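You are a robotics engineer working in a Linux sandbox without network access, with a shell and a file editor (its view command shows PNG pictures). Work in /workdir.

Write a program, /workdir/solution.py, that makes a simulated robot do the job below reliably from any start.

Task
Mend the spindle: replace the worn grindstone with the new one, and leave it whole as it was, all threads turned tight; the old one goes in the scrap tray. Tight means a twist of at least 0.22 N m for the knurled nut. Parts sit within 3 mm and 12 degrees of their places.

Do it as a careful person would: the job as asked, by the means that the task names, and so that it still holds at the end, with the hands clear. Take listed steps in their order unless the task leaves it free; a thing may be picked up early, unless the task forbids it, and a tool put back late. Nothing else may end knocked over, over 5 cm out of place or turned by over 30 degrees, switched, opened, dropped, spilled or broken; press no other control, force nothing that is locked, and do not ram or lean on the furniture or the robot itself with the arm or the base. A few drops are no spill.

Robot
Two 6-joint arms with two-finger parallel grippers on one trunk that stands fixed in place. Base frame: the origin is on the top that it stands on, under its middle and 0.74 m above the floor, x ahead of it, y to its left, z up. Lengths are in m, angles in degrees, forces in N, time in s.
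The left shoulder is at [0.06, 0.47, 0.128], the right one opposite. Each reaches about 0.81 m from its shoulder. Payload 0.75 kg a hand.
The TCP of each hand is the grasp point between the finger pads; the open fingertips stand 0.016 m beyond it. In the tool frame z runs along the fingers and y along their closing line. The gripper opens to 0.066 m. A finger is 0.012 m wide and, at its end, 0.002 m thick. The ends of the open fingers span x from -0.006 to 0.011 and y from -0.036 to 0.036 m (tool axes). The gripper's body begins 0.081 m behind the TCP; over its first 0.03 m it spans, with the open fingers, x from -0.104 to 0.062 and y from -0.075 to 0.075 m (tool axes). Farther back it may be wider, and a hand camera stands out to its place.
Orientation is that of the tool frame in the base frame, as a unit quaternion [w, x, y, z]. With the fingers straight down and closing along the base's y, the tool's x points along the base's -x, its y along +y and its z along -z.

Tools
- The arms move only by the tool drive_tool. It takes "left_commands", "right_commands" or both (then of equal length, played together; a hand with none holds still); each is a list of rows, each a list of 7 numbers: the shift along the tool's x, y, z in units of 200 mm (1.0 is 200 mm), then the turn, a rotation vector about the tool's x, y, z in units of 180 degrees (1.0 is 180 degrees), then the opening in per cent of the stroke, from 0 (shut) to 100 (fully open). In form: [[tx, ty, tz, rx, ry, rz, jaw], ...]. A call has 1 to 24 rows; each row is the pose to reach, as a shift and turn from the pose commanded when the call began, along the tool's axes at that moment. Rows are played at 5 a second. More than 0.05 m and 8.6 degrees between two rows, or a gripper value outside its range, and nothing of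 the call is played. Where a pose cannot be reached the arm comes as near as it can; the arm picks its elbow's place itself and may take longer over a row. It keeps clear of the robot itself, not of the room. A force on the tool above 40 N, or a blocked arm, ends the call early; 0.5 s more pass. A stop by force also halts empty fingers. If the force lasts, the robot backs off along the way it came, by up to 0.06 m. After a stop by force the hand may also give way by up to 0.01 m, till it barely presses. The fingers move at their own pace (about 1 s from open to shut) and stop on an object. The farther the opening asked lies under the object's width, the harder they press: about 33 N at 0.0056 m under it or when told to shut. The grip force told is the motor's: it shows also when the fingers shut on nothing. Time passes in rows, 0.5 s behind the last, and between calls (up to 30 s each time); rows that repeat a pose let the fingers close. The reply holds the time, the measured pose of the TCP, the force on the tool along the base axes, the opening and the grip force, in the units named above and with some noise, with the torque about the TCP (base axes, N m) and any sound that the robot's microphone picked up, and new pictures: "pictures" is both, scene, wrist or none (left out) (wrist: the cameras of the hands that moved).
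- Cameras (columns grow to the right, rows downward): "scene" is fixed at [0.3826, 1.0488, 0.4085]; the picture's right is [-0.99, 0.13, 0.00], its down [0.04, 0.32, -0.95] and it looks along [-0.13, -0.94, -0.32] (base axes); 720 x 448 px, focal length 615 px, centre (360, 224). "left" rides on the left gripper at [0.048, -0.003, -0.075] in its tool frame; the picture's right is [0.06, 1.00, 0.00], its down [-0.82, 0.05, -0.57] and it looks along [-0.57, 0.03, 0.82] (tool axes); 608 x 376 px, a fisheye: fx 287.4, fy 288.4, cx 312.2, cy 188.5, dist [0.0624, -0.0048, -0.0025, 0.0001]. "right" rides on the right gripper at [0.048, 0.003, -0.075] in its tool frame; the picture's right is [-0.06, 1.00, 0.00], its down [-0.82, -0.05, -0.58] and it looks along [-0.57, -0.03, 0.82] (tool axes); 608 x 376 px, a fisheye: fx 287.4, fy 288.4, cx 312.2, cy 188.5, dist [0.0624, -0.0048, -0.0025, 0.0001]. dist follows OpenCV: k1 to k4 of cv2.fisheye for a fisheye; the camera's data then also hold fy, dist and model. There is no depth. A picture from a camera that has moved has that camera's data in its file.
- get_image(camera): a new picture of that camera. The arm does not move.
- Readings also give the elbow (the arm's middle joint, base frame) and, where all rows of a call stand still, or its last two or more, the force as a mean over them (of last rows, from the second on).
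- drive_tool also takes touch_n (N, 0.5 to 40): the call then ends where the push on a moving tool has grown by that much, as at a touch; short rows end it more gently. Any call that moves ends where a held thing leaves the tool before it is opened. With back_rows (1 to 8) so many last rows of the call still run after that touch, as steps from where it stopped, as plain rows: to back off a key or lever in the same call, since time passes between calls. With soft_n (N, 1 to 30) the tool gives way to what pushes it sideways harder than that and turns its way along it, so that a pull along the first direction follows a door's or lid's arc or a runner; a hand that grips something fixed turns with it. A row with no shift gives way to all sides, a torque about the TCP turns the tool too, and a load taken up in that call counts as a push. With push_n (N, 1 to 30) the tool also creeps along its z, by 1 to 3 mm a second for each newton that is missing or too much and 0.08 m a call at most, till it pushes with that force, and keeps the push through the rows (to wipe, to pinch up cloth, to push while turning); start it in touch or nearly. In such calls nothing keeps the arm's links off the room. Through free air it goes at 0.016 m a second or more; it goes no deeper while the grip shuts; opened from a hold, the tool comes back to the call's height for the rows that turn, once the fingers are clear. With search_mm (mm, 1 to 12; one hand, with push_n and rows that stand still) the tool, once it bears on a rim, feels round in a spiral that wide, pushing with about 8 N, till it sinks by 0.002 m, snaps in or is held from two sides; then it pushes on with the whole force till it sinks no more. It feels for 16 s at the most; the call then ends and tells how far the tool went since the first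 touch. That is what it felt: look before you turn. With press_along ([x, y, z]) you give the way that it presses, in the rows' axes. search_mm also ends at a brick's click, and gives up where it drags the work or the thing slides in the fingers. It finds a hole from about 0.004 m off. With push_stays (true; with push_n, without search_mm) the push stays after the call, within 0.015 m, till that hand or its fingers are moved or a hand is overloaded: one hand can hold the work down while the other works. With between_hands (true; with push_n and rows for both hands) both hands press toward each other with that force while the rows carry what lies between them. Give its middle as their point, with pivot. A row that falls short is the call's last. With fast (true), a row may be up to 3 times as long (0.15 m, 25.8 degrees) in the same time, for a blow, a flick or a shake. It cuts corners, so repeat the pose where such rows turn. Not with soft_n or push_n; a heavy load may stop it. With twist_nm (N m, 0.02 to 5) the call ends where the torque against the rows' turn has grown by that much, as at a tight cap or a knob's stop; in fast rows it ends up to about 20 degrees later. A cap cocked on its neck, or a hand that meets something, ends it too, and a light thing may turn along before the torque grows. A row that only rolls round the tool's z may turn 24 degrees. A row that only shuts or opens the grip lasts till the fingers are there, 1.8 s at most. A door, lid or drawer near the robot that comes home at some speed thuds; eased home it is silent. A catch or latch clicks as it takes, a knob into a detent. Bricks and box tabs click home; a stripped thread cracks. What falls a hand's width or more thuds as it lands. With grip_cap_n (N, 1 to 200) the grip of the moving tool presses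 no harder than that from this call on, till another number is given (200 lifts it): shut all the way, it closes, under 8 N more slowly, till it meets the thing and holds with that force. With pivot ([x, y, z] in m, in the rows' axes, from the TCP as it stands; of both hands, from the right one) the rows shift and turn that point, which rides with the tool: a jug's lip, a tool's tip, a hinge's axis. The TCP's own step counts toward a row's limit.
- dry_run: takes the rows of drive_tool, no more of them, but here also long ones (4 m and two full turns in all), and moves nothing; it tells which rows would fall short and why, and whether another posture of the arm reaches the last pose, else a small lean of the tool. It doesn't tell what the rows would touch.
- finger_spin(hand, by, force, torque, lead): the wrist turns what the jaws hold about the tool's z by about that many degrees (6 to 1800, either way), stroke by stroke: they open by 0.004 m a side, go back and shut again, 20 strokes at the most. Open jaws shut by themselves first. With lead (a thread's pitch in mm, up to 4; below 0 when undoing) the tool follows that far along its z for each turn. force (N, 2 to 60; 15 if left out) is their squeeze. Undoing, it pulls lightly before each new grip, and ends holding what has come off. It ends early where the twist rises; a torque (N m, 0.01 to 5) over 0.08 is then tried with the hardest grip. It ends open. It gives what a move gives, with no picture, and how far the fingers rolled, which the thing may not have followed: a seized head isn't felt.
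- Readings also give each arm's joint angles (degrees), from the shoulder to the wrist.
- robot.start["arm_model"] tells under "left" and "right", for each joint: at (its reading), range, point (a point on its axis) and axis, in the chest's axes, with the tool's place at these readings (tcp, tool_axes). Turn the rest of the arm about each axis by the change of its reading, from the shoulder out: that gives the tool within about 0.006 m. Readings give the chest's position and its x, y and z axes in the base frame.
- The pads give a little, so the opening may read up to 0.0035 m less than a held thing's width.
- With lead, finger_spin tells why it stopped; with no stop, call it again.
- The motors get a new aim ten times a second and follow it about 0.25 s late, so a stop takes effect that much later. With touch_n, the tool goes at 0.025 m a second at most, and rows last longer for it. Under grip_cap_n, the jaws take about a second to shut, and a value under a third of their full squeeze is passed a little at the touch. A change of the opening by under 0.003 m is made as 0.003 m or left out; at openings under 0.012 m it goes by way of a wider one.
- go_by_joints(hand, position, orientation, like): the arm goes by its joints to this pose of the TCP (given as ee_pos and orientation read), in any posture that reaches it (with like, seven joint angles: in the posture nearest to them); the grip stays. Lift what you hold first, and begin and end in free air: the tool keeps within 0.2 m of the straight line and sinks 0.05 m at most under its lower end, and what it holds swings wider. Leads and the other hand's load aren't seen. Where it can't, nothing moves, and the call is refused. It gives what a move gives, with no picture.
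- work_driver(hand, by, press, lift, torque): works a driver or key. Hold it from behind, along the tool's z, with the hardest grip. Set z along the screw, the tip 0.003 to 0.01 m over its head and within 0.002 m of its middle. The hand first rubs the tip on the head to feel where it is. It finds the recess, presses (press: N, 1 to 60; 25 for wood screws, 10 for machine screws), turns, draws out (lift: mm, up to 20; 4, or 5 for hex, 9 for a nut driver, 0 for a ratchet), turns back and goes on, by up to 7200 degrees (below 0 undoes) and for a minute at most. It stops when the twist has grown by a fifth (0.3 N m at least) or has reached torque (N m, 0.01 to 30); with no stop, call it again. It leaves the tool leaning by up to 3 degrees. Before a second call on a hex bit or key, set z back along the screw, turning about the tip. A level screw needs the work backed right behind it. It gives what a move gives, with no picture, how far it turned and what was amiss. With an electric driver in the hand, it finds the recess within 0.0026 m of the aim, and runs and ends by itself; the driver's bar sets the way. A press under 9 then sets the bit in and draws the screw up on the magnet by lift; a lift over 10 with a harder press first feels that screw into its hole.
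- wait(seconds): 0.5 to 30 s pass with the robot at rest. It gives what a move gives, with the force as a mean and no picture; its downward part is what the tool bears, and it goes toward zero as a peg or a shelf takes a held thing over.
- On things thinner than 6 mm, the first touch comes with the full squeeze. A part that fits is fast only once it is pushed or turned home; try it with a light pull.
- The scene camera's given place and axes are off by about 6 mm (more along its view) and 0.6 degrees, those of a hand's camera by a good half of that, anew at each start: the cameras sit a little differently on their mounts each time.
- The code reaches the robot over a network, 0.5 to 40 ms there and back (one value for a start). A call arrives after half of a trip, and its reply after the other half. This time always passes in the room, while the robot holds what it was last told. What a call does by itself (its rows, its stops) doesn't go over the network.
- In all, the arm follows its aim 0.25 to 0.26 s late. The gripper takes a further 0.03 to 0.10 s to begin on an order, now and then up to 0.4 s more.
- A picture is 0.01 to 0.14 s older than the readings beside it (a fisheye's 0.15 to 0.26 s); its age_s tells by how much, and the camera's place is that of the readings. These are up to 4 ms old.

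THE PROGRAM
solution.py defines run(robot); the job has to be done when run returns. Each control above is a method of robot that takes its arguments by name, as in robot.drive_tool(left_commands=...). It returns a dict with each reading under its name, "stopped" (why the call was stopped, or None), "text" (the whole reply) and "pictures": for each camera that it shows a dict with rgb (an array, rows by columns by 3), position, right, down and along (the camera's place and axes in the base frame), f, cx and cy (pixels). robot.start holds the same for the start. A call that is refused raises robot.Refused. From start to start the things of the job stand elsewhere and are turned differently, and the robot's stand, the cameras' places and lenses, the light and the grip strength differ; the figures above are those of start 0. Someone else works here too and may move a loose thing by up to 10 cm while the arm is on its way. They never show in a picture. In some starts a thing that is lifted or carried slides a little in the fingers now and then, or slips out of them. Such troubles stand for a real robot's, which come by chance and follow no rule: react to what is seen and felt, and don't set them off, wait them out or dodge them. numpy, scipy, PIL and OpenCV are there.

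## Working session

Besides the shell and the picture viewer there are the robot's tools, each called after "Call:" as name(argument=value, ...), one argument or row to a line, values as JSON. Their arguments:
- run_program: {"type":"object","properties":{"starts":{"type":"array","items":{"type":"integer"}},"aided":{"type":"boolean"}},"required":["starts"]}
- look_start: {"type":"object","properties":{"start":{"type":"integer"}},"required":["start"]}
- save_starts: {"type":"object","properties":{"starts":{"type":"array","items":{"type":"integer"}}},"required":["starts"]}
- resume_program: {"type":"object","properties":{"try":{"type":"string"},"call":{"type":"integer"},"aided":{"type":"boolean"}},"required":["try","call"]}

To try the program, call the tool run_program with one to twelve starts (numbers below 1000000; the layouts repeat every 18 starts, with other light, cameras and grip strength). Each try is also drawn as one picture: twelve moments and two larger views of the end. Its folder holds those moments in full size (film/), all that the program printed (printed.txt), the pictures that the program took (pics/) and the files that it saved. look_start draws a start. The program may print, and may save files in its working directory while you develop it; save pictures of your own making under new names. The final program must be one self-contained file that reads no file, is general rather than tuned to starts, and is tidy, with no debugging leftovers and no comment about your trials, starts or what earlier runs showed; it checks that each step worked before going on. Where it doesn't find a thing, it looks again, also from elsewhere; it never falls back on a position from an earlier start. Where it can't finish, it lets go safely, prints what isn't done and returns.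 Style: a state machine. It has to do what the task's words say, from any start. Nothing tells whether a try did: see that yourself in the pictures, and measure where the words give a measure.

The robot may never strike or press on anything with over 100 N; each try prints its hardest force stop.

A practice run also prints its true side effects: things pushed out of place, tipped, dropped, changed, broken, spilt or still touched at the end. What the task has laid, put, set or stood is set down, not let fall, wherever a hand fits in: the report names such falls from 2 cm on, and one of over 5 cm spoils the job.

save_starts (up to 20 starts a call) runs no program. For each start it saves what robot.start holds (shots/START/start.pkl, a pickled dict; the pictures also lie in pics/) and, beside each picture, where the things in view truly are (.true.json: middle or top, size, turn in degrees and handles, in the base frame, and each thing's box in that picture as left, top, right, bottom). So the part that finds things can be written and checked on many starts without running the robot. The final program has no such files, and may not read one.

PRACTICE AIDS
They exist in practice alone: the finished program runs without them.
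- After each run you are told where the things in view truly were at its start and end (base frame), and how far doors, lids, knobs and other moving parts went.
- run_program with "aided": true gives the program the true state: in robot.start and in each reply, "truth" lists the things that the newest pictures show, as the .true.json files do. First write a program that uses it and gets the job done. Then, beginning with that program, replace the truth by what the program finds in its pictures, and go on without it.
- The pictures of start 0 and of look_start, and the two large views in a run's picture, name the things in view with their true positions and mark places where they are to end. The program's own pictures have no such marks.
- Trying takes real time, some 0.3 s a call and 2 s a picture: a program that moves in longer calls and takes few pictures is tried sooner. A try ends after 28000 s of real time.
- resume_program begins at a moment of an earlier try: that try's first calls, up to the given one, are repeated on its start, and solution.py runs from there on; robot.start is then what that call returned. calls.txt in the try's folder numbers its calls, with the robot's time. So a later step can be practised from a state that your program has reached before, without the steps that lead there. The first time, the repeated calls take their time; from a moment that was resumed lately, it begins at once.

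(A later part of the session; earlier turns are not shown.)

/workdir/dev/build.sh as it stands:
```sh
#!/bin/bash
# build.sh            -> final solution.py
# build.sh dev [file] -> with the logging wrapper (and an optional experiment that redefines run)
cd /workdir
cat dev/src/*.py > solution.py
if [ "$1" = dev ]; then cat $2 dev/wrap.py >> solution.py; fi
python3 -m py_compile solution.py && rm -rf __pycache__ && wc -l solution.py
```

```bash
cd /workdir; cat dev/src/a_geometry.py; cat dev/x5.py; cat dev/wrap.py
```

```text
"""Change the grindstone of the spindle.

Guard, nut and flange are taken off and parked on the table, the worn stone goes into the
scrap tray, and the new stone, flange, nut and guard are fitted again.  Every move is aimed
with the hand cameras.  Lengths are in metres, joint angles in radians, other angles in
degrees, and poses are 4 x 4 matrices.
"""
from dataclasses import dataclass, field
from enum import Enum
from itertools import product

import cv2
import numpy as np
from scipy.signal import fftconvolve
from scipy.spatial.transform import Rotation


class Setback(Exception):
    """A step did not work out; it may be tried again."""


# ---------------------------------------------------------------------------------- geometry

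UP = np.array([0.0, 0.0, 1.0])


def about(axis, radians):
    """Rotation matrices about a coordinate axis (0, 1 or 2), for any array of angles."""
    i, j = (axis + 1) % 3, (axis + 2) % 3
    matrix = np.zeros(np.shape(radians) + (3, 3))
    matrix[..., axis, axis] = 1
    matrix[..., i, i] = matrix[..., j, j] = np.cos(radians)
    matrix[..., j, i] = np.sin(radians)
    matrix[..., i, j] = -np.sin(radians)
    return matrix


def frame(rotation, position):
    shape = np.broadcast_shapes(np.shape(rotation)[:-2], np.shape(position)[:-1])
    pose = np.zeros(shape + (4, 4))
    pose[..., :3, :3], pose[..., :3, 3], pose[..., 3, 3] = rotation, position, 1
    return pose


def upright(position, yaw=0.0):
    return frame(about(2, np.radians(yaw)), position)


def tipped(position, yaw, tilt):
    """A pose whose z axis leans by `tilt` toward the heading `yaw`."""
    return frame(about(2, np.radians(yaw)) @ about(1, np.radians(tilt)), position)


def tilt_of(pose):
    return np.degrees(np.arccos(np.clip(pose[..., 2, 2], -1, 1)))


def lean_of(tool):
    """Degrees by which a hand leans about its closing line."""
    return np.degrees(np.arctan2(tool[..., 2, 0], -tool[..., 2, 2]))


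def inverse(pose):
    return np.linalg.inv(pose)


def apply(pose, points):
    return points @ np.swapaxes(pose[..., :3, :3], -1, -2) + pose[..., None, :3, 3]


def raised(pose, height):
    return upright(np.multiply.outer(height, UP)) @ pose


def nudge(step):
    """The pose of a small step: a rotation vector, then a shift."""
    return frame(Rotation.from_rotvec(step[..., :3]).as_matrix(), step[..., 3:])


def step_of(pose):
    return np.r_[Rotation.from_matrix(pose[:3, :3]).as_rotvec(), pose[:3, 3]]


def spread(degrees, metres):
    """Covariance of a step, from its standard deviations."""
    return np.diag(np.r_[np.radians(degrees) * np.ones(3), metres * np.ones(3)] ** 2)


def distance(a, b):
    """Distance on the table's plane."""
    a, b = np.asarray(a), np.asarray(b)
    return np.hypot(a[..., 0] - b[..., 0], a[..., 1] - b[..., 1])


def wrapped(degrees):
    return (degrees + 180) % 360 - 180


def grid(xs, ys, z=0.0):
    """Points of a level grid, indexed [y, x]."""
    x, y = np.meshgrid(xs, ys)
    return np.dstack([x, y, np.full(x.shape, z)])


def span(half, step):
    count = int(round(half / step))
    return np.arange(-count, count + 1) * step


def heading(vector):
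    return np.degrees(np.arctan2(vector[..., 1], vector[..., 0]))


def angle_between(a, b):
    """Degrees by which the orientations of poses differ."""
    trace = (a[..., :3, :3] * b[..., :3, :3]).sum(axis=(-1, -2))
    return np.degrees(np.arccos(np.clip((trace - 1) / 2, -1, 1)))


def hand_pose(point, yaw, lean, at=np.zeros(3)):
    """Tool pose with the fingers down and the place `at` of the tool frame at `point`.

    The hand leans about its closing line, the wrist moving toward the heading `yaw`."""
    return tipped(point, yaw, np.add(lean, 180)) @ upright(-np.asarray(at))


# -------------------------------------------------------------------------------- kinematics

UPPER_ARM, FOREARM, WRIST_TO_TCP = np.hypot(0.06, 0.3), 0.3, 0.2
ELBOW_BEND = np.arctan2(0.06, 0.3)


def elbow_of(shoulder, q):
    link = about(2, q[..., 0]) @ about(1, q[..., 1] + ELBOW_BEND)
    return shoulder + UPPER_ARM * link[..., 2]


def pose_of(shoulder, q):
    forearm = about(2, q[..., 0]) @ about(1, q[..., 1] + q[..., 2])
    tool = forearm @ about(2, q[..., 3]) @ about(1, q[..., 4]) @ about(2, q[..., 5])
    wrist = elbow_of(shoulder, q) + FOREARM * forearm[..., 2]
    return frame(tool, wrist + WRIST_TO_TCP * tool[..., 2])


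def joints_of(shoulder, pose):
    """Elbow-up joint angles for tool poses; the arm is stretched where they are too far."""
    x, y, z = np.moveaxis(pose[..., :3, 3] - WRIST_TO_TCP * pose[..., :3, 2] - shoulder, -1, 0)
    cosine = (x * x + y * y + z * z - UPPER_ARM ** 2 - FOREARM ** 2) / (2 * UPPER_ARM * FOREARM)
    elbow = np.arccos(np.clip(cosine, -1, 1))
    swing = np.arctan2(y, x)
    tip = np.arctan2(np.hypot(x, y), z) - np.arctan2(FOREARM * np.sin(elbow),
                                                     UPPER_ARM + FOREARM * np.cos(elbow))
    w = np.swapaxes(about(2, swing) @ about(1, tip + elbow), -1, -2) @ pose[..., :3, :3]
    return np.stack([swing, tip - ELBOW_BEND, elbow + ELBOW_BEND,
                     np.arctan2(w[..., 1, 2], w[..., 0, 2]),
                     np.arccos(np.clip(w[..., 2, 2], -1, 1)),
                     np.arctan2(w[..., 2, 1], -w[..., 2, 0])], axis=-1)


_plain_run = run
def run(robot):
    """the real flow, with drops injected while parts are carried"""
    rng = np.random.default_rng(int(robot.start['left_ee_pos'][0] * 1e4) + int(robot.start['right_ee_pos'][1] * -1e4))
    plain = Arm.drive
    todo = {name: int(rng.integers(0, 2)) for name in DROPS}
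    def drive(arm, aims, **o):
        if arm.load and arm.load.name in todo and len(aims) > 8 and not arm.holds_askew() and _sys._getframe(2).f_code.co_name == 'travel':
            poses = pose_of(arm.shoulder, np.asarray(aims)); z = (poses @ arm.hold)[:, 2, 3]
            ks = np.nonzero(z[:-2] > 0.07)[0]
            if len(ks):
                todo[arm.load.name] -= 1
                if todo[arm.load.name] < 0:
                    del todo[arm.load.name]; k = rng.choice(ks)
                    _bi.print(SPY.n, 'INJECT', arm.load.name); print('INJECT', arm.load.name)
                    if k > 8: plain(arm, aims[:k - 6]); poses = poses[k - 6:]; k = 6
                    poses = poses[:k + 3]; base = inverse(pose_of(arm.shoulder, arm.aim))
                    steps = np.array([step_of(base @ p) for p in poses])
                    jaw = np.where(np.arange(len(steps)) >= k, min(100, 100 * (arm.load.width + 0.004) / FULL_OPENING), 0)
                    arm.reading = robot.drive_tool(**{arm.side + '_commands': np.c_[steps[:, 3:] / .2, steps[:, :3] / np.pi, jaw].tolist()})
                    arm.aim = joints_of(arm.shoulder, poses[-1]) if not arm.reading['stopped'] else arm.read_joints()
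                    raise Setback('injected drop')
        return plain(arm, aims, **o)
    Arm.drive = drive
    _plain_run(robot)
DROPS = ('guard', 'nut', 'flange', 'new stone')


# ---- dev wrapper
import pickle as _pk, sys as _sys, traceback as _tb, builtins as _bi, time as _time
np.set_printoptions(precision=4, suppress=True, linewidth=170)
RESUME = None
_out = open('out.txt', 'w'); _LOG = []; _DEPTH = [0]; _NP = [0]
def print(*a):
    line = ' '.join(str(x) for x in a)
    _out.write(f'{SPY.n:4d} {SPY.t:6.1f} ' + ' ' * _DEPTH[0] + line + '\n'); _out.flush()
    if line.startswith(('Trouble', 'Not done')): _bi.print(SPY.n, line)
class _Spy:
    def __init__(s, robot):
        s._r = robot; s.start = robot.start; s.Refused = robot.Refused; s.n = 0; s.t = 0; s.truth = {}; s.seen = {}; s.pic = 0
        s.note(robot.start)
    def note(s, r):
        s.t = r.get('t', s.t)
        if r.get('pictures'): s.pic = s.n
        for t in r.get('truth', []):
            if 'centre' in t: s.truth[t['name']] = t; s.seen[t['name']] = s.pic
    def __getattr__(s, name):
        def call(**kw):
            t0 = _time.time(); r = getattr(s._r, name)(**kw); s.n += 1; s.note(r); r['real'] = _time.time() - t0
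            f = _sys._getframe(1); st = []
            while f is not None:
                if f.f_code.co_name != 'traced': st.append(f.f_code.co_name)
                f = f.f_back
            _LOG.append((s.n, name, st[:8], kw, dict(r)))
            if r.get('stopped') or r.get('heard'): print('** stopped:', r.get('stopped'), 'heard:', r.get('heard'))
            return r
        return call
_NAMES = {'worn stone': 'worn grindstone', 'new stone': 'new grindstone', 'flange': 'clamp flange', 'nut': 'knurled nut', 'guard': 'wheel guard'}
def _mm(v): return '(' + ','.join(f'{1000 * x:.1f}' for x in v) + ')'
def _err(part, foot):
    t = SPY.truth.get(_NAMES[part.name])
    if not t: return ''
    c = np.array(t['centre']); c[2] = t['foot_top_z'][0]
    return f" err{_mm(foot - c)} tilt {t.get('tilt')} yaw {t.get('yaw')}" + ('' if SPY.seen[_NAMES[part.name]] == SPY.pic else ' stale')
def _mid(part):
    t = SPY.truth.get(_NAMES[part.name])
    return f" true {_mm(t['centre'])} tilt {t.get('tilt')}" if t else ''
def _desc(p): return f"{_mm(p[:3, 3])} y{heading(-p[:3, 0]):.0f}/l{np.degrees(np.arcsin(p[2, 0])):.0f}"
def _short(a):
    if isinstance(a, Part): return a.name
    if isinstance(a, Arm): return a.side
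    if isinstance(a, np.ndarray) and a.shape == (4, 4): return _desc(a) if a[2, 2] < 0 else f'{_mm(a[:3, 3])}@{heading(a[:3, 0]):.0f}'
    if isinstance(a, np.ndarray) and a.shape == (3,): return _mm(a)
    if isinstance(a, (float, np.floating)): return f'{a:.4g}'
    if isinstance(a, list): return '[..]'
    if isinstance(a, tuple): return '(' + ', '.join(_short(x) for x in a) + ')'
    if isinstance(a, (str, int, bool, np.bool_, np.integer, State)) or a is None: return str(a)
    return '.'
def _trace(owner, name, after=None, enter=True):
    if (name not in globals()) if owner is None else not hasattr(owner, name): return
    fn = globals()[name] if owner is None else getattr(owner, name)
    def traced(*a, **k):
        shown = ' '.join(_short(x) for x in a if not isinstance(x, Job))
        if enter: print(name, shown)
        if _DEPTH[0] == 0 and owner is Job: _snap(a[0], name)
        _DEPTH[0] += 1
        try: r = fn(*a, **k)
        finally: _DEPTH[0] -= 1
        if after or not enter or r is not None: print(('= ' if enter else name + ' ' + shown + ' = ') + _short(r), after(r, *a, **k) if after else '')
        return r
    if owner is None: globals()[name] = traced
    else: setattr(owner, name, traced)
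class _Pk(_pk.Pickler):
    def persistent_id(s, o):
        if o is SPY: return 'robot'
        if isinstance(o, Photo): return 'none'
        if isinstance(o, dict) and 'rgb' in o: return 'none'
        if isinstance(o, type) and o.__name__ in globals() and globals()[o.__name__] is o: return 'g:' + o.__name__
class _Un(_pk.Unpickler):
    def persistent_load(s, i): return SPY if i == 'robot' else None if i == 'none' else globals()[i[2:]]
def _snap(job, name):
    with open(f'snap_{SPY.n}_{name}.pkl', 'wb') as f: _Pk(f).dump(job)
def _install():
    for s in State:
        _trace(Job, s.name.lower())
    for n in 'recover leave look_at seek examine face_guard take bring fit_on slide_on lay_in_tray park set_down check_tray unscrew'.split(): _trace(Job, n)
    _trace(Job, 'take_hold', lambda r, j, arm, part, *a: f"w {arm.read('width')} hold {_mm(arm.hold[:3, 3])}")
    _trace(Job, 'spot', lambda r, j, ph, part, *a, **k: _mm(part.foot) + _err(part, part.foot), False)
    _trace(Job, 'track', lambda r, j, ph, part, *a, **k: _mm(part.foot) + (_err(part, part.foot) if part.tumble is None else f' tilt {tilt_of(part.pose):.0f} to {heading(part.pose[:3, 2]):.0f} mid {_mm(part.middle)}' + _mid(part)), False)
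    _trace(Job, 'check_hold', lambda r, j, arm, part, *a, **k: 'hold ' + _mm(arm.hold[:3, 3]) + f" w {arm.read('width')} tip {np.degrees(np.arccos(min(1, (arm.pose() @ arm.hold)[2, 2]))):.1f}" + _err(part, (arm.pose() @ arm.hold)[:3, 3]), False)
    _trace(Job, 'let_go', None, False); _trace(Part, 'put', lambda r, part, pose: f'tilt {tilt_of(pose):.0f} to {heading(pose[:3, 2]):.0f} mid {_mm(part.middle)}' + _mid(part), False)
    _trace(Job, 'choose_grip', None, False); _trace(Job, 'choose_spot', None, False)
    _trace(Job, 'find_shaftx', lambda r, j, *a: 'off ' + _mm(r - j.room.spindle[:3, 3] - SHAFT_TOP * UP))
    _trace(Arm, 'press', lambda r, arm, pose, *a: 'miss ' + _mm((arm.pose() - pose)[:3, 3]) + f' F {[c[4]["left_wrist_force" if arm.side == "left" else "right_wrist_force"][2] for c in _LOG[-8:] if "t" in c[4]]}', False)
    _trace(Arm, 'comes_up', lambda r, arm, *a: f'F {[c[4][arm.side + "_wrist_force"][2] for c in _LOG[-5:] if "t" in c[4]]}', False)
    _trace(None, 'find_tray', lambda r, *a: 'true ' + _mm(SPY.truth['scrap tray']['centre']) if 'scrap tray' in SPY.truth else '', False); _trace(Arm, 'feel_for_hole', lambda r, arm: _desc(arm.pose()), False)
    _trace(Job, 'choose_stroke', lambda r, j: f'{j.worker.side} gauged {[a.side for a in j.gauged]} stroke {j.stroke} lean {j.nut_lean} ' + f' spindle {_short(j.room.spindle)}' + _err(j.guard, j.guard.foot) + f' tray {_short(j.room.tray)} leaflet {_short(j.room.leaflet)} spots {len(j.room.spots)} offs {np.round(np.degrees(j.arms[0].offsets), 2)} offs_r {np.round(np.degrees(j.arms[1].offsets), 2)}', False)
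    _trace(Job, 'turn_nut', lambda r, j, *a, **k: f'foot {_mm(j.nut.foot)} T {j.worker.twist():.2f} F {j.worker.read("wrist_force")} w {j.worker.read("width")}' + _err(j.nut, j.nut.foot), False)
    _trace(Arm, 'settle', lambda r, arm, pose: 'miss ' + _mm((arm.pose() - pose)[:3, 3]) + f' {angle_between(arm.pose(), pose):.1f}deg', False)
    _trace(Arm, 'lower', lambda r, arm, pose, *a, **k: 'miss ' + _mm((arm.pose() - pose)[:3, 3]) + f' F {arm.read("wrist_force")}', False)
    _trace(Room, 'travel', lambda r, room, arm, pose, *a, **k: 'miss ' + _mm((arm.pose() - pose)[:3, 3]), False)
    _trace(Calibration, 'learn', None, False)
    _trace(None, 'fit_part', None, False)
    _trace(None, 'find_lying', lambda r, photos, part, *a: ' '.join(f'[t{tilt_of(p):.0f} {_mm(p[:3, 3])} q{q:.2f} w{w:.0f}]' for p, q, w in r[:3]), False)
_run = run
def run(robot):
    global SPY
    SPY = _Spy(robot); _pk.dump(dict(robot.start), open('start.pkl', 'wb')); _install(); t0 = _time.time()
    try:
        if RESUME:
            job = _Un(open(RESUME, 'rb')).load(); _, n, name = RESUME.split('/')[-1][:-4].split('_', 2); SPY.n = int(n)
            job.setbacks = dict.fromkeys(State, 0); job.state = State[name.upper()]; job.run()
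        else: _run(SPY)
    except BaseException:
        print(_tb.format_exc()); _bi.print(_tb.format_exc()[-600:])
    finally:
        _pk.dump(_LOG, open('log.pkl', 'wb'))
        _bi.print('calls', SPY.n, 't', SPY.t, 'real', round(_time.time() - t0), 'from', _time.strftime('%H:%M:%S', _time.gmtime(t0)), 'cpu', round(_time.process_time()))
```

```bash
cd /workdir; cat dev/lib.py; for s in 109 112; do echo == $s; grep -v fit_part runs/036_start$s/out.txt | cut -c1-170 | head -90; done
```

```text
"""dev helper: load the modules in dev/src into one namespace"""
import glob,sys,pickle,json,os
sys.path.insert(0,'/workdir/dev')
for _f in sorted(glob.glob('/workdir/dev/src/*.py')): exec(compile(open(_f).read(),_f,'exec'))
np.set_printoptions(precision=4, suppress=True, linewidth=170)
def show(im,name='/workdir/view/m.png'): cv2.imwrite(name,np.clip(im,0,255).astype(np.uint8)[:,:,::-1])
def tile(ims,cols):
    h=max(i.shape[0] for i in ims); w=max(i.shape[1] for i in ims)
    M=np.zeros((h*((len(ims)+cols-1)//cols),w*cols,3),np.uint8)
    for k,i in enumerate(ims): M[(k//cols)*h:(k//cols)*h+i.shape[0],(k%cols)*w:(k%cols)*w+i.shape[1]]=np.clip(i,0,255)
    return M
def read_pose(r,side):
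    q=r[side+'_orientation']; return frame(Rotation.from_quat([q[1],q[2],q[3],q[0]]).as_matrix(),np.array(r[side+'_ee_pos']))
def survey_runs():
    return dict(sorted({int(r.split('start')[1]):r for r in glob.glob('/workdir/runs/009_start*')+glob.glob('/workdir/runs/010_start*')}.items()))
def logpics(run):
    out={}; last=None
    for tag,p,R,r in pickle.load(open(run+'/log.pkl','rb')):
        if 't' in r: last=r
        for c,d in r.get('pictures',{}).items(): out[tag if c!='scene' else tag+'_scene']=(d,last,r)
    return out
def overlay(photo,outline,pose,match=None,s=3,pad=12):
    im=cv2.resize(np.clip(photo.rgb,0,255).astype(np.uint8),None,fx=s,fy=s,interpolation=cv2.INTER_CUBIC)
    uv=photo.pixels(apply(pose,outline[:,:3]))
    for k,u in enumerate(uv): cv2.circle(im,(int(round((u[0]+.5)*s-.5)),int(round((u[1]+.5)*s-.5))),1,(0,255,0) if match is None or match[k]>.3 else (255,0,255),-1)
    a=np.clip(uv.min(0)-pad,0,[600,370]).astype(int)*s; b=np.clip(uv.max(0)+pad,8,[608,376]).astype(int)*s
    return im[a[1]:b[1],a[0]:b[0]]
class Fake:
    def __init__(s,start): s.start=start
def load(run):
    run=glob.glob(f'/workdir/runs/{run}*')[0]; return {n:(name,st,kw,r) for n,name,st,kw,r in pickle.load(open(run+'/log.pkl','rb'))}
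def pic(L,n): return next(iter(L[n][3]['pictures'].values()))
def steps(L,a,b,side='left'):
    for n in range(a,b+1):
        name,st,kw,r=L[n]
        if name!='drive_tool': print(n,name); continue
        rows=np.array(kw.get(side+'_commands',[[0]*7]))
        print(n,st[2] if len(st)>2 else '',len(rows),'cmd',np.round(rows[-1,:3]*200,1),'pos',np.round(np.array(r[side+'_ee_pos'])*1e3,1),'F',r[side+'_wrist_force'],'T',r[side+'_ft_torque'],'w',r[side+'_width'],r['stopped'] or '')
_NAMES = {'worn stone': 'worn grindstone', 'new stone': 'new grindstone', 'flange': 'clamp flange', 'nut': 'knurled nut', 'guard': 'wheel guard'}
class Run:
    """a logged run: job from a snapshot, photos by call number"""
    def __init__(s,run,snap='guard_off'):
        s.dir=glob.glob(f'/workdir/runs/{run}*')[0]; s.L=load(run); s.job=s.snap(snap); s.name=run
        s.lines=[l for l in open(s.dir+'/out.txt') if l[:4].strip().isdigit()]
    def snap(s,name):
        class U(pickle.Unpickler):
            def persistent_load(u,i): return None if i in('robot','none') else globals()[i[2:]]
        fs=sorted(glob.glob(f'{s.dir}/snap_*{name}.pkl'),key=lambda f:int(f.split('snap_')[1].split('_')[0]))
        job=U(open(fs[0],'rb')).load(); st=pickle.load(open(s.dir+'/start.pkl','rb'))
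        for a in job.arms: a.tint=camera_tint(st['pictures'][a.side])
        return job
    def arm(s,n):
        side=s.L[n][2]['camera']; arm=s.job.arms[side=='right']; k=n
        while side+'_width' not in s.L[k][3]: k-=1
        arm.reading=s.L[k][3]; return arm
    def P(s,n): return s.arm(n).photo_of(pic(s.L,n))
    def truth(s,n,name):
        for k in (n+1,n):
            for t in s.L.get(k,[0,0,0,{}])[3].get('truth',[]):
                if t['name']==_NAMES.get(name,name) and 'centre' in t: return t
    def calls(s,word):
        return [(int(l.split()[0]),l) for l in s.lines if l.split()[2:3]==[word]]
def vec(text,k=0):
    import re
    return np.array(eval(re.findall(r'\(-?[\d.]+,-?[\d.]+,-?[\d.]+\)',text)[k]))/1e3
def shots(): return pickle.load(open('/workdir/dev/tumbled.pkl','rb'))
def shot_photo(s):
    ph=Photo(s['picture'],s['pose'],s['tint']); ph.free=s['free'].astype(np.float32); return ph
def crop(ph,c,half,size=200,im=None):
    uv=ph.pixels(np.array(c)); h=half/np.linalg.norm(c-ph.pose[:3,3])*287; k=size/2/h
    M=np.float32([[k,0,size/2-k*uv[0]],[0,k,size/2-k*uv[1]]])
    return np.ascontiguousarray(np.clip(cv2.warpAffine(ph.rgb if im is None else im,M,(size,size),flags=cv2.INTER_CUBIC),0,255).astype(np.uint8)),M
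== 109
   0    0.0 survey 
   1    1.8  travel . left (380.0,370.0,320.0) y-15/l-0 = None miss (0.7,0.0,-2.1)
   3    3.8  travel . left (270.0,250.0,320.0) y-20/l-0 = None miss (0.0,0.3,0.2)
   5    6.4  travel . left (200.0,200.0,360.0) y35/l30 = None miss (-2.9,2.1,4.3)
   7    8.8  travel . left (150.0,200.0,320.0) y-15/l18 = None miss (-0.1,0.5,-0.7)
   9   11.3  travel . left (200.0,300.0,320.0) y-70/l12 = None miss (1.1,-2.4,-2.2)
  11   14.9  travel . left (300.0,420.0,325.0) y-0/l-0 = None miss (-0.7,1.5,-2.5)
  12   16.7  travel . right (380.0,-370.0,320.0) y15/l-0 = None miss (0.6,-0.8,-1.3)
  14   18.7  travel . right (270.0,-250.0,320.0) y20/l-0 = None miss (-1.0,1.2,-1.5)
  16   21.3  travel . right (200.0,-200.0,360.0) y-35/l30 = None miss (-2.4,-2.0,4.2)
  18   23.7  travel . right (150.0,-200.0,320.0) y15/l18 = None miss (2.0,1.3,2.5)
  20   26.0  travel . right (200.0,-300.0,320.0) y70/l12 = None miss (-1.5,-0.0,-6.7)
  21   26.0  find_tray . [..] 0.55 = ((379.3,408.0,0.0)@42, 0.9064) true (382.0,396.0,11.0)
  21   26.0  find_tray . [..] 0.55 = ((390.7,402.3,0.0)@42, 0.9997) true (382.0,396.0,11.0)
  21   26.0  find_tray . [..] 0.55 = ((396.3,396.7,0.0)@42, 0.9981) true (382.0,396.0,11.0)
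  21   26.0  find_tray . [..] 0.55 = ((237.7,-85.0,0.0)@12, 1.072e-07) true (382.0,396.0,11.0)
  21   26.0  find_tray . [..] 0.55 = ((390.7,402.3,0.0)@42, 0.9999) true (382.0,396.0,11.0)
  21   26.0  find_tray . [..] 0.55 = ((130.0,-85.0,0.0)@156, 1.072e-07) true (382.0,396.0,11.0)
  21   26.0  find_tray . [..] 0.55 = ((390.7,45.3,0.0)@174, 2.679e-07) true (382.0,396.0,11.0)
  21   26.0  find_tray . [..] 0.55 = ((356.7,436.3,0.0)@132, 0.7471) true (382.0,396.0,11.0)
  21   26.0  find_tray . [..] 0.55 = ((237.7,62.3,0.0)@138, 2.143e-07) true (382.0,396.0,11.0)
  21   26.0  find_tray . [..] 0.55 = ((39.3,0.0,0.0)@6, 1.139e-07) true (382.0,396.0,11.0)
  21   26.0 gauge 
  21   26.0  look_at right (183.6,182.9,62.0) 25 -110
  22   47.0   travel . right (210.8,28.4,302.9) y100/l-20 = None miss (2.8,4.7,-2.7)
  23   47.0  = . 
  23   47.0  learn . right . (183.6,182.9,12.0) = True 
  23   47.0  learn . left . (169.4,177.5,12.0) = False 
  23   47.0  learn . left . (169.4,177.5,12.0) = False 
  23   47.0  learn . left . (169.4,177.5,12.0) = True 
  23   47.0  learn . left . (169.4,177.5,12.0) = True 
  23   47.0  learn . left . (169.4,177.5,12.0) = True 
  23   47.0  learn . right . (169.4,177.5,12.0) = False 
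  23   47.0  learn . right . (169.4,177.5,12.0) = False 
  23   47.0  learn . right . (169.4,177.5,12.0) = False 
  23   47.0  learn . right . (169.4,177.5,12.0) = False 
  23   47.0  learn . right . (169.4,177.5,12.0) = False 
  23   47.0  look_at left (169.4,177.5,62.0) 30 110
  24   53.2   travel . right (300.0,-420.0,325.0) y-0/l-0 = None miss (-6.5,0.4,-2.9)
  25   56.2   travel . left (136.6,267.6,288.8) y-70/l-10 = None miss (-0.6,0.1,3.1)
  26   56.2  = . 
  26   56.2  learn . left . (169.4,177.5,12.0) = True 
  26   56.2  look_at left (179.4,177.4,62.0) 12 110
  27   58.1   travel . left (175.2,189.2,307.9) y-70/l10 = None miss (-1.8,-0.9,-2.5)
  28   58.1  = . 
  28   58.1  learn . left . (179.4,177.4,12.0) = True 
  28   58.1  find_tray . . 0.09 = ((385.5,397.1,0.0)@48, 0.9174) true (382.0,396.0,11.0)
  28   58.1  find_tray . . 0.09 = ((382.9,397.1,0.0)@48, 0.9911) true (382.0,396.0,11.0)
  28   58.1  find_tray . . 0.09 = ((382.9,397.1,0.0)@48, 0.9888) true (382.0,396.0,11.0)
  28   58.1  find_tray . . 0.09 = ((385.5,394.5,0.0)@120, 0.009016) true (382.0,396.0,11.0)
  28   58.1  find_tray . . 0.09 = ((385.5,397.1,0.0)@48, 0.9932) true (382.0,396.0,11.0)
  28   58.1  find_tray . . 0.09 = ((390.7,402.3,0.0)@42, 5.826e-10) true (382.0,396.0,11.0)
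  28   58.1  find_tray . . 0.09 = ((390.7,402.3,0.0)@108, 2.765e-08) true (382.0,396.0,11.0)
  28   58.1  find_tray . . 0.09 = ((369.9,407.5,0.0)@132, 0.7067) true (382.0,396.0,11.0)
  28   58.1  find_tray . . 0.09 = ((390.7,402.3,0.0)@0, 0) true (382.0,396.0,11.0)
  28   58.1  find_tray . . 0.09 = ((390.7,402.3,0.0)@120, 1.411e-08) true (382.0,396.0,11.0)
  28   58.1  find_tray . . 0.09 = ((382.9,391.9,0.0)@48, 0.8077) true (382.0,396.0,11.0)
  28   58.1  choose_stroke  = None left gauged ['right', 'left'] stroke (np.int64(150), np.int64(430)) lean 0  spindle (179.7,177.2,0.0)@-135 err(2.7,0.2,0.0) tilt 0 yaw 
  28   58.1 guard_off 
  28   58.1  take guard table
  28   58.1   choose_grip guard table = (left, (180.6,174.8,148.5) y-70/l-0) 
  28   58.1   take_hold left guard (180.6,174.8,148.5) y-70/l-0
  29   71.1    travel . left (180.6,174.8,209.0) y-70/l-0 = None miss (1.2,-1.6,1.1)
  30   71.1    track . guard = True (179.4,177.2,12.1) err(2.4,0.2,0.1) tilt 0 yaw -135.0
  33   74.2    settle left (180.2,174.8,169.1) y-70/l-0 = None miss (0.4,0.2,0.1) 0.4deg
  34   74.2    track . guard = True (179.3,176.9,12.1) err(2.3,-0.1,0.1) tilt 0 yaw -135.0
  39   78.1    lower left (180.2,174.5,148.6) y-70/l-0 5 = False miss (0.8,-0.2,0.8) F [0.8, -0.3, 2.6]
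  41   79.4    check_hold left guard = . hold (1.8,0.2,135.8) w 0.0251 tip 0.9 err(3.4,-1.3,1.4) tilt 0 yaw -135.0
  41   79.4   = True w 0.0251 hold (1.8,0.2,135.8)
  42   82.3   ** stopped: None heard: pop
  42   82.3  = left 
  42   82.3  park left spindle
  42   82.3   choose_spot left spindle = (360.0,180.0,0.0)@-135 
  42   82.3    INJECT guard
  43   84.7    ** stopped: None heard: thud
  43   84.7 Trouble while trying to take off the guard: injected drop
  43   84.7 recover 
  45   87.8 guard_off 
  45   87.8  seek guard
  45   87.8   look_at None (278.0,162.7,0.0)
  46   89.4    travel . left (286.2,140.2,182.8) y-70/l20 = None miss (-1.3,0.7,-1.8)
  47   89.4   = . 
  47   89.4   find_lying [..] guard (278.0,162.7,0.0) 0.2 = [..] [t89 (317.0,113.7,32.2) q0.53 w25] [t82 (311.5,121.1,44.5) q0.40 w11] [t91 (428.3,111.6,35.2) q0.43 w6]
  47   89.4   examine guard (384.4,112.4,33.7)
  47   89.4    look_at left (384.4,112.4,33.7) 28 -77.57
  49   99.7     travel . left (384.4,72.4,213.7) y90/l-0 = None miss (1.1,-0.3,-0.7)
  50   99.7    = . 
  50   99.7    look_at left (384.4,112.4,33.7) 28 42.43
  51  102.5     travel . left (439.1,177.5,197.3) y50/l40 = None miss (0.9,1.5,-5.5)
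  52  102.5    = . 
== 112
   0    0.0 survey 
   1    1.8  travel . left (380.0,370.0,320.0) y-15/l-0 = None miss (-2.4,-0.2,2.0)
   3    3.8  travel . left (270.0,250.0,320.0) y-20/l-0 = None miss (2.2,2.3,-4.2)
   5    6.3  travel . left (200.0,200.0,360.0) y35/l30 = None miss (-4.4,-1.8,5.6)
   7    8.6  travel . left (150.0,200.0,320.0) y-15/l18 = None miss (3.1,1.9,0.1)
   9   11.2  travel . left (200.0,300.0,320.0) y-70/l12 = None miss (-0.6,-3.0,-2.9)
  11   14.9  travel . left (300.0,420.0,325.0) y-0/l-0 = None miss (-0.2,2.2,-1.9)
  12   16.6  travel . right (380.0,-370.0,320.0) y15/l-0 = None miss (-0.7,0.2,-2.2)
  14   18.5  travel . right (270.0,-250.0,320.0) y20/l-0 = None miss (1.6,1.8,-0.6)
  16   21.1  travel . right (200.0,-200.0,360.0) y-35/l30 = None miss (-3.1,-1.2,3.4)
  18   23.5  travel . right (150.0,-200.0,320.0) y15/l18 = None miss (1.2,0.4,4.1)
  20   25.8  travel . right (200.0,-300.0,320.0) y70/l12 = None miss (0.1,0.5,-6.2)
  21   25.8  find_tray . [..] 0.55 = ((135.7,85.0,0.0)@0, 1.005e-07) true (160.0,-200.0,11.0)
  21   25.8  find_tray . [..] 0.55 = ((118.7,-130.3,0.0)@84, 0.9157) true (160.0,-200.0,11.0)
  21   25.8  find_tray . [..] 0.55 = ((135.7,-170.0,0.0)@84, 0.5558) true (160.0,-200.0,11.0)
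  21   25.8  find_tray . [..] 0.55 = ((118.7,-175.7,0.0)@84, 0.5568) true (160.0,-200.0,11.0)
  21   25.8  find_tray . [..] 0.55 = ((107.3,-141.7,0.0)@90, 0.874) true (160.0,-200.0,11.0)
  21   25.8  find_tray . [..] 0.55 = ((141.3,-85.0,0.0)@96, 1.139e-07) true (160.0,-200.0,11.0)
  21   25.8  find_tray . [..] 0.55 = ((152.7,-181.3,0.0)@90, 0.1159) true (160.0,-200.0,11.0)
  21   25.8  find_tray . [..] 0.55 = ((147.0,-181.3,0.0)@90, 1) true (160.0,-200.0,11.0)
  21   25.8  find_tray . [..] 0.55 = ((147.0,-187.0,0.0)@90, 0.9998) true (160.0,-200.0,11.0)
  21   25.8  find_tray . [..] 0.55 = ((152.7,-187.0,0.0)@90, 0.8869) true (160.0,-200.0,11.0)
  21   25.8 gauge 
  21   25.8  look_at right (154.9,114.5,62.0) 25 -110
  22   45.2   travel . right (182.1,-40.0,302.9) y100/l-20 = None miss (0.1,0.5,-4.2)
  23   45.2  = . 
  23   45.2  learn . right . (154.9,114.5,12.0) = True 
  23   45.2  learn . left . (147.3,99.0,12.0) = False 
  23   45.2  learn . left . (147.3,99.0,12.0) = False 
  23   45.2  learn . left . (147.3,99.0,12.0) = True 
  23   45.2  learn . left . (147.3,99.0,12.0) = True 
  23   45.2  learn . left . (147.3,99.0,12.0) = True 
  23   45.2  learn . right . (147.3,99.0,12.0) = False 
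  23   45.2  learn . right . (147.3,99.0,12.0) = False 
  23   45.2  learn . right . (147.3,99.0,12.0) = False 
  23   45.2  learn . right . (147.3,99.0,12.0) = True 
  23   45.2  learn . right . (147.3,99.0,12.0) = True 
  23   45.2  look_at left (147.3,99.0,62.0) 30 110
  24   51.1   travel . right (300.0,-420.0,325.0) y-0/l-0 = None miss (-0.3,-0.9,1.0)
  25   54.7   travel . left (147.3,194.9,288.8) y-90/l-10 = None miss (-3.2,1.4,3.8)
  26   54.7  = . 
  26   54.7  learn . left . (147.3,99.0,12.0) = True 
  26   54.7  look_at left (150.5,98.1,62.0) 12 110
  27   56.5   travel . left (150.5,163.1,342.0) y-90/l-0 = None miss (-1.3,-3.4,-4.9)
  28   56.5  = . 
  28   56.5  learn . left . (150.5,98.1,12.0) = True 
  28   56.5  find_tray . . 0.09 = ((126.2,-189.1,0.0)@30, 8.372e-08) true (160.0,-200.0,11.0)
  28   56.5  find_tray . . 0.09 = ((157.4,-212.5,0.0)@90, 0.9969) true (160.0,-200.0,11.0)
  28   56.5  find_tray . . 0.09 = ((160.0,-199.5,0.0)@90, 0.5977) true (160.0,-200.0,11.0)
  28   56.5  find_tray . . 0.09 = ((157.4,-215.1,0.0)@90, 0.5945) true (160.0,-200.0,11.0)
  28   56.5  find_tray . . 0.09 = ((160.0,-207.3,0.0)@90, 0.9213) true (160.0,-200.0,11.0)
  28   56.5  find_tray . . 0.09 = ((147.0,-181.3,0.0)@150, 4.186e-08) true (160.0,-200.0,11.0)
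  28   56.5  find_tray . . 0.09 = ((157.4,-199.5,0.0)@90, 0.1051) true (160.0,-200.0,11.0)
  28   56.5  find_tray . . 0.09 = ((154.8,-202.1,0.0)@90, 0.9899) true (160.0,-200.0,11.0)
  28   56.5  find_tray . . 0.09 = ((157.4,-204.7,0.0)@90, 0.9895) true (160.0,-200.0,11.0)
  28   56.5  find_tray . . 0.09 = ((157.4,-207.3,0.0)@90, 0.8347) true (160.0,-200.0,11.0)
  28   56.5  find_tray . . 0.09 = ((157.4,-204.7,0.0)@90, 0.9947) true (160.0,-200.0,11.0)
  28   56.5  choose_stroke  = None left gauged ['right', 'left'] stroke (np.int64(-60), np.int64(90)) lean 10  spindle (150.5,98.0,0.0)@90 err(0.5,-2.0,0.0) tilt 0 yaw 90
  28   56.5 guard_off 
  28   56.5  take guard table
  28   56.5   choose_grip guard table = (left, (154.5,97.2,148.7) y-10/l10) 
  28   56.5   take_hold left guard (154.5,97.2,148.7) y-10/l10
  29   71.0    travel . left (154.5,97.2,209.2) y-10/l10 = None miss (2.7,-0.3,0.2)
  30   71.0    track . guard = True (151.2,97.5,13.9) err(1.2,-2.5,1.9) tilt 0 yaw 90.0
  33   73.7    settle left (155.1,96.8,171.0) y-10/l10 = None miss (0.2,-0.2,0.5) 0.3deg
  34   73.7    track . guard = True (150.8,97.6,12.7) err(0.8,-2.4,0.7) tilt 0 yaw 90.0
  39   77.4    lower left (154.8,96.9,149.4) y-10/l10 5 = False miss (0.2,-0.4,0.9) F [-0.6, 0.4, 3.0]
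  41   78.7    check_hold left guard = . hold (-20.0,-2.7,132.2) w 0.0248 tip 0.8 err(1.8,-3.6,3.1) tilt 0 yaw 90.0
  41   78.7   = True w 0.0248 hold (-20.0,-2.7,132.2)
  42   81.6   ** stopped: None heard: pop
  42   81.6  = left 
  42   81.6  park left spindle
  42   81.6   choose_spot left spindle = (320.0,160.0,0.0)@90 
  42   81.6    INJECT guard
  43   84.5    ** stopped: None heard: thud
  43   84.5 Trouble while trying to take off the guard: injected drop
  43   84.5 recover 
  45   87.5 guard_off 
  45   87.5  seek guard
  45   87.5   look_at None (273.0,127.7,0.0)
  46   88.9    travel . left (296.6,123.5,182.8) y-10/l20 = None miss (0.1,2.2,-2.7)
  47   88.9   = . 
  47   88.9   find_lying [..] guard (273.0,127.7,0.0) 0.2 = [..] [t82 (241.5,276.2,39.6) q0.52 w38] [t93 (197.9,178.6,42.3) q0.56 w27] [t90 (242.1,279.9,41.4) q0.45 w20]
  47   88.9   examine guard (216.0,214.4,48.6)
  47   88.9    look_at left (216.0,214.4,48.6) 28 0.6235
  48   95.1     travel . left (301.1,214.4,212.2) y-0/l40 = None miss (0.6,-2.0,-2.6)
  49   95.1    = . 
  49   95.1    look_at left (216.0,214.4,48.6) 28 120.6
  50   98.0     travel . left (170.6,268.5,218.9) y-50/l-10 = None miss (-1.8,4.1,-0.5)
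  51   98.0    = . 
```

```bash
cd /workdir; cat > dev/o.sh <<'EOF'
#!/bin/bash
# compact trace: o.sh 036_start109 from to
awk -v a=${2:-0} -v b=${3:-99999} '$1>=a && $1<=b' /workdir/runs/$1*/out.txt | grep -vE "fit_part|find_tray|learn |travel \.|^ *[0-9]+ +[0-9.]+ += \. *$|look_at|find_lying" | sed -E 's/^ *([0-9]+) +[0-9.]+ +/\1 /' | cut -c1-${4:-150}
EOF
chmod +x dev/o.sh; dev/build.sh; for s in 109 112 113; do echo == $s; dev/o.sh 036_start$s 45 135 | awk '/nut_off/{exit} {print}'; done
```

```text
2044 solution.py
== 109
45 guard_off 
45 seek guard
47 examine guard (384.4,112.4,33.7)
52 put guard (317.6,110.2,45.4) y-1/l-86 = None tilt 94 to -2 mid (384.9,107.7,40.8) true (381.0,108.0,37.0) tilt 90
52 = True 
52 take guard table
52 face_guard 
52 choose_grip guard table = (left, (447.1,106.5,43.2) y175/l-19) 
52 take_hold left guard (447.1,106.5,43.2) y175/l-19
57 track . guard = True (316.5,107.9,46.8) tilt 93 to -1 mid (383.9,107.1,42.9) true (381.0,108.0,37.0) tilt 90
60 settle left (446.0,107.6,71.0) y177/l-18 = None miss (0.2,0.2,3.1) 0.5deg
61 track . guard = True (315.9,109.6,44.5) tilt 92 to -1 mid (383.4,108.2,42.3) true (381.0,108.0,37.0) tilt 90
67 settle left (445.5,108.1,72.0) y176/l-17 = None miss (-0.5,0.1,-1.7) 0.2deg
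68 track . guard = True (317.1,111.2,38.8) tilt 89 to -2 mid (384.5,109.1,39.4) true (381.0,108.0,37.0) tilt 90
71 settle left (446.4,108.4,71.6) y176/l-14 = None miss (0.0,-0.3,2.9) 0.3deg
72 track . guard = True (316.1,110.6,38.9) tilt 90 to -2 mid (383.6,108.3,39.2) true (381.0,108.0,37.0) tilt 90
81 lower left (445.4,107.4,46.1) y175/l-15 5 = False miss (-0.2,-1.1,-0.7) F [2.6, -3.1, 1.3]
83 check_hold left guard = . hold (-124.0,-0.5,37.3) w 0.0234 tip 89.8 err(-64.9,2.6,55.9) tilt 90 yaw -92.0
83 = True w 0.0234 hold (-124.0,-0.5,37.3)
84 = left 
84 park left spindle
84 choose_spot left spindle = (359.9,179.9,0.1)@-50 
88 check_hold left guard = . hold (-124.0,-0.5,37.3) w 0.0233 tip 0.5 err(-1.0,8.1,9.4) tilt 10 yaw -95.0
88 set_down left (359.9,179.9,0.1)@-50
98 lower left (357.6,182.9,111.5) y120/l75 5 = True miss (1.4,-0.7,25.0) F [2.5, -1.7, 3.4]
98 put guard (362.8,178.0,7.2)@-49 = None tilt 1 to 131 mid (362.8,178.0,74.7) true (363.0,172.0,73.0) tilt 9
100 let_go left table = None 
100 seek guard
104 examine guard (370.3,163.6,68.7)
108 put guard (369.4,162.7,-1.2)@0 = None tilt 0 to 154 mid (369.4,162.7,66.3) true (367.0,163.0,68.0) tilt 0
108 = True 
== 112
45 guard_off 
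45 seek guard
47 examine guard (216.0,214.4,48.6)
51 put guard (198.9,176.0,51.4) y67/l-81 = None tilt 99 to 67 mid (225.2,237.1,40.5) true (223.0,240.0,42.0) tilt 97
51 = True 
51 take guard table
51 face_guard 
51 choose_grip guard table = (left, (251.8,298.8,33.9) y67/l34) 
51 take_hold left guard (251.8,298.8,33.9) y67/l34
54 track . guard = True (202.6,177.1,52.0) tilt 98 to 68 mid (227.8,239.0,42.4) true (223.0,240.0,42.0) tilt 97
57 settle left (253.2,301.3,62.3) y68/l33 = None miss (0.4,0.5,-0.8) 0.2deg
58 track . guard = True (203.0,177.2,47.4) tilt 96 to 68 mid (228.1,239.4,39.8) true (223.0,240.0,42.0) tilt 97
65 lower left (253.3,301.9,36.7) y68/l31 5 = False miss (-0.3,0.7,-0.2) F [1.1, 0.3, 2.6]
67 check_hold left guard = . hold (121.4,-0.4,60.3) w 0.0244 tip 96.5 err(-20.0,-62.8,60.4) tilt 97 yaw -20.0
67 = True w 0.0244 hold (121.4,-0.4,60.3)
68 ** stopped: stopped in row 3 (left hand): the held thing left the tool; the commanded pose is now the measured one heard: None
68 Trouble while trying to take off the guard: the left arm did not get there: stopped in row 3 (left hand): the held thing left the tool; the command
68 recover 
70 guard_off 
70 seek guard
73 examine guard (226.5,237.8,35.3)
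77 put guard (203.8,176.0,36.4) y68/l-89 = None tilt 91 to 69 mid (228.2,238.9,35.0) true (223.0,241.0,42.0) tilt 97
77 = True 
77 take guard table
77 face_guard 
77 choose_grip guard table = (left, (253.2,303.3,38.0) y69/l41) 
77 take_hold left guard (253.2,303.3,38.0) y69/l41
80 track . guard = True (204.3,174.8,38.9) tilt 93 to 69 mid (228.5,237.7,35.6) true (223.0,241.0,42.0) tilt 97
83 settle left (253.4,302.3,61.6) y69/l43 = None miss (-0.1,0.2,1.0) 0.4deg
84 track . guard = True (203.7,175.5,39.3) tilt 93 to 69 mid (227.9,238.4,35.2) true (223.0,241.0,42.0) tilt 97
91 lower left (252.7,302.9,35.4) y69/l43 5 = False miss (-0.0,0.9,0.1) F [0.2, 0.2, 3.1]
93 check_hold left guard = . hold (102.7,-0.2,91.0) w 0.0244 tip 93.4 err(-19.3,-65.5,52.3) tilt 97 yaw -20.0
93 = True w 0.0244 hold (102.7,-0.2,91.0)
94 = left 
94 park left spindle
94 choose_spot left spindle = (320.2,160.1,0.1)@-50 
97 check_hold left guard = . hold (102.7,-0.2,91.0) w 0.0244 tip 0.2 err(5.2,-10.3,7.5) tilt 4 yaw -156.0
97 set_down left (320.2,160.1,0.1)@-50
105 lower left (318.0,163.1,119.2) y-50/l-50 5 = True miss (2.1,-0.3,25.2) F [-1.2, 1.1, 2.8]
105 put guard (323.1,158.1,7.4)@-50 = None tilt 1 to 128 mid (323.1,158.1,74.9) true (317.0,170.0,70.0) tilt 4
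107 let_go left table = None 
107 seek guard
111 examine guard (316.7,169.9,70.0)
115 put guard (317.1,168.3,0.0)@-0 = None tilt 1 to 129 mid (317.1,168.3,67.5) true (315.0,174.0,68.0) tilt 0
115 = True 
== 113
46 lower left (243.5,176.9,149.3) y-60/l-0 5 = False miss (0.0,-0.1,0.3) F [0.8, -1.3, 2.9]
48 check_hold left guard = . hold (0.3,-0.3,132.8) w 0.0247 tip 0.9 err(-4.2,0.9,2.6) tilt 0 yaw -135.0
48 = True w 0.0247 hold (0.3,-0.3,132.8)
49 ** stopped: None heard: pop
49 = left 
49 park left spindle
49 choose_spot left spindle = (160.0,340.0,0.0)@-174 
51 check_hold left guard = . hold (-0.7,0.1,133.2) w 0.0247 tip 1.2 err(-6.2,-1.2,-0.7) tilt 0 yaw -175.0
51 set_down left (160.0,340.0,0.0)@-174
60 lower left (159.6,338.2,115.2) y-100/l1 5 = True miss (0.6,-0.1,17.6) F [-1.6, 2.1, 7.9]
60 put guard (160.3,340.2,-0.4)@-174 = None tilt 0 to -50 mid (160.3,340.2,67.1) true (168.0,340.0,68.0) tilt 1
62 let_go left table = None 
```

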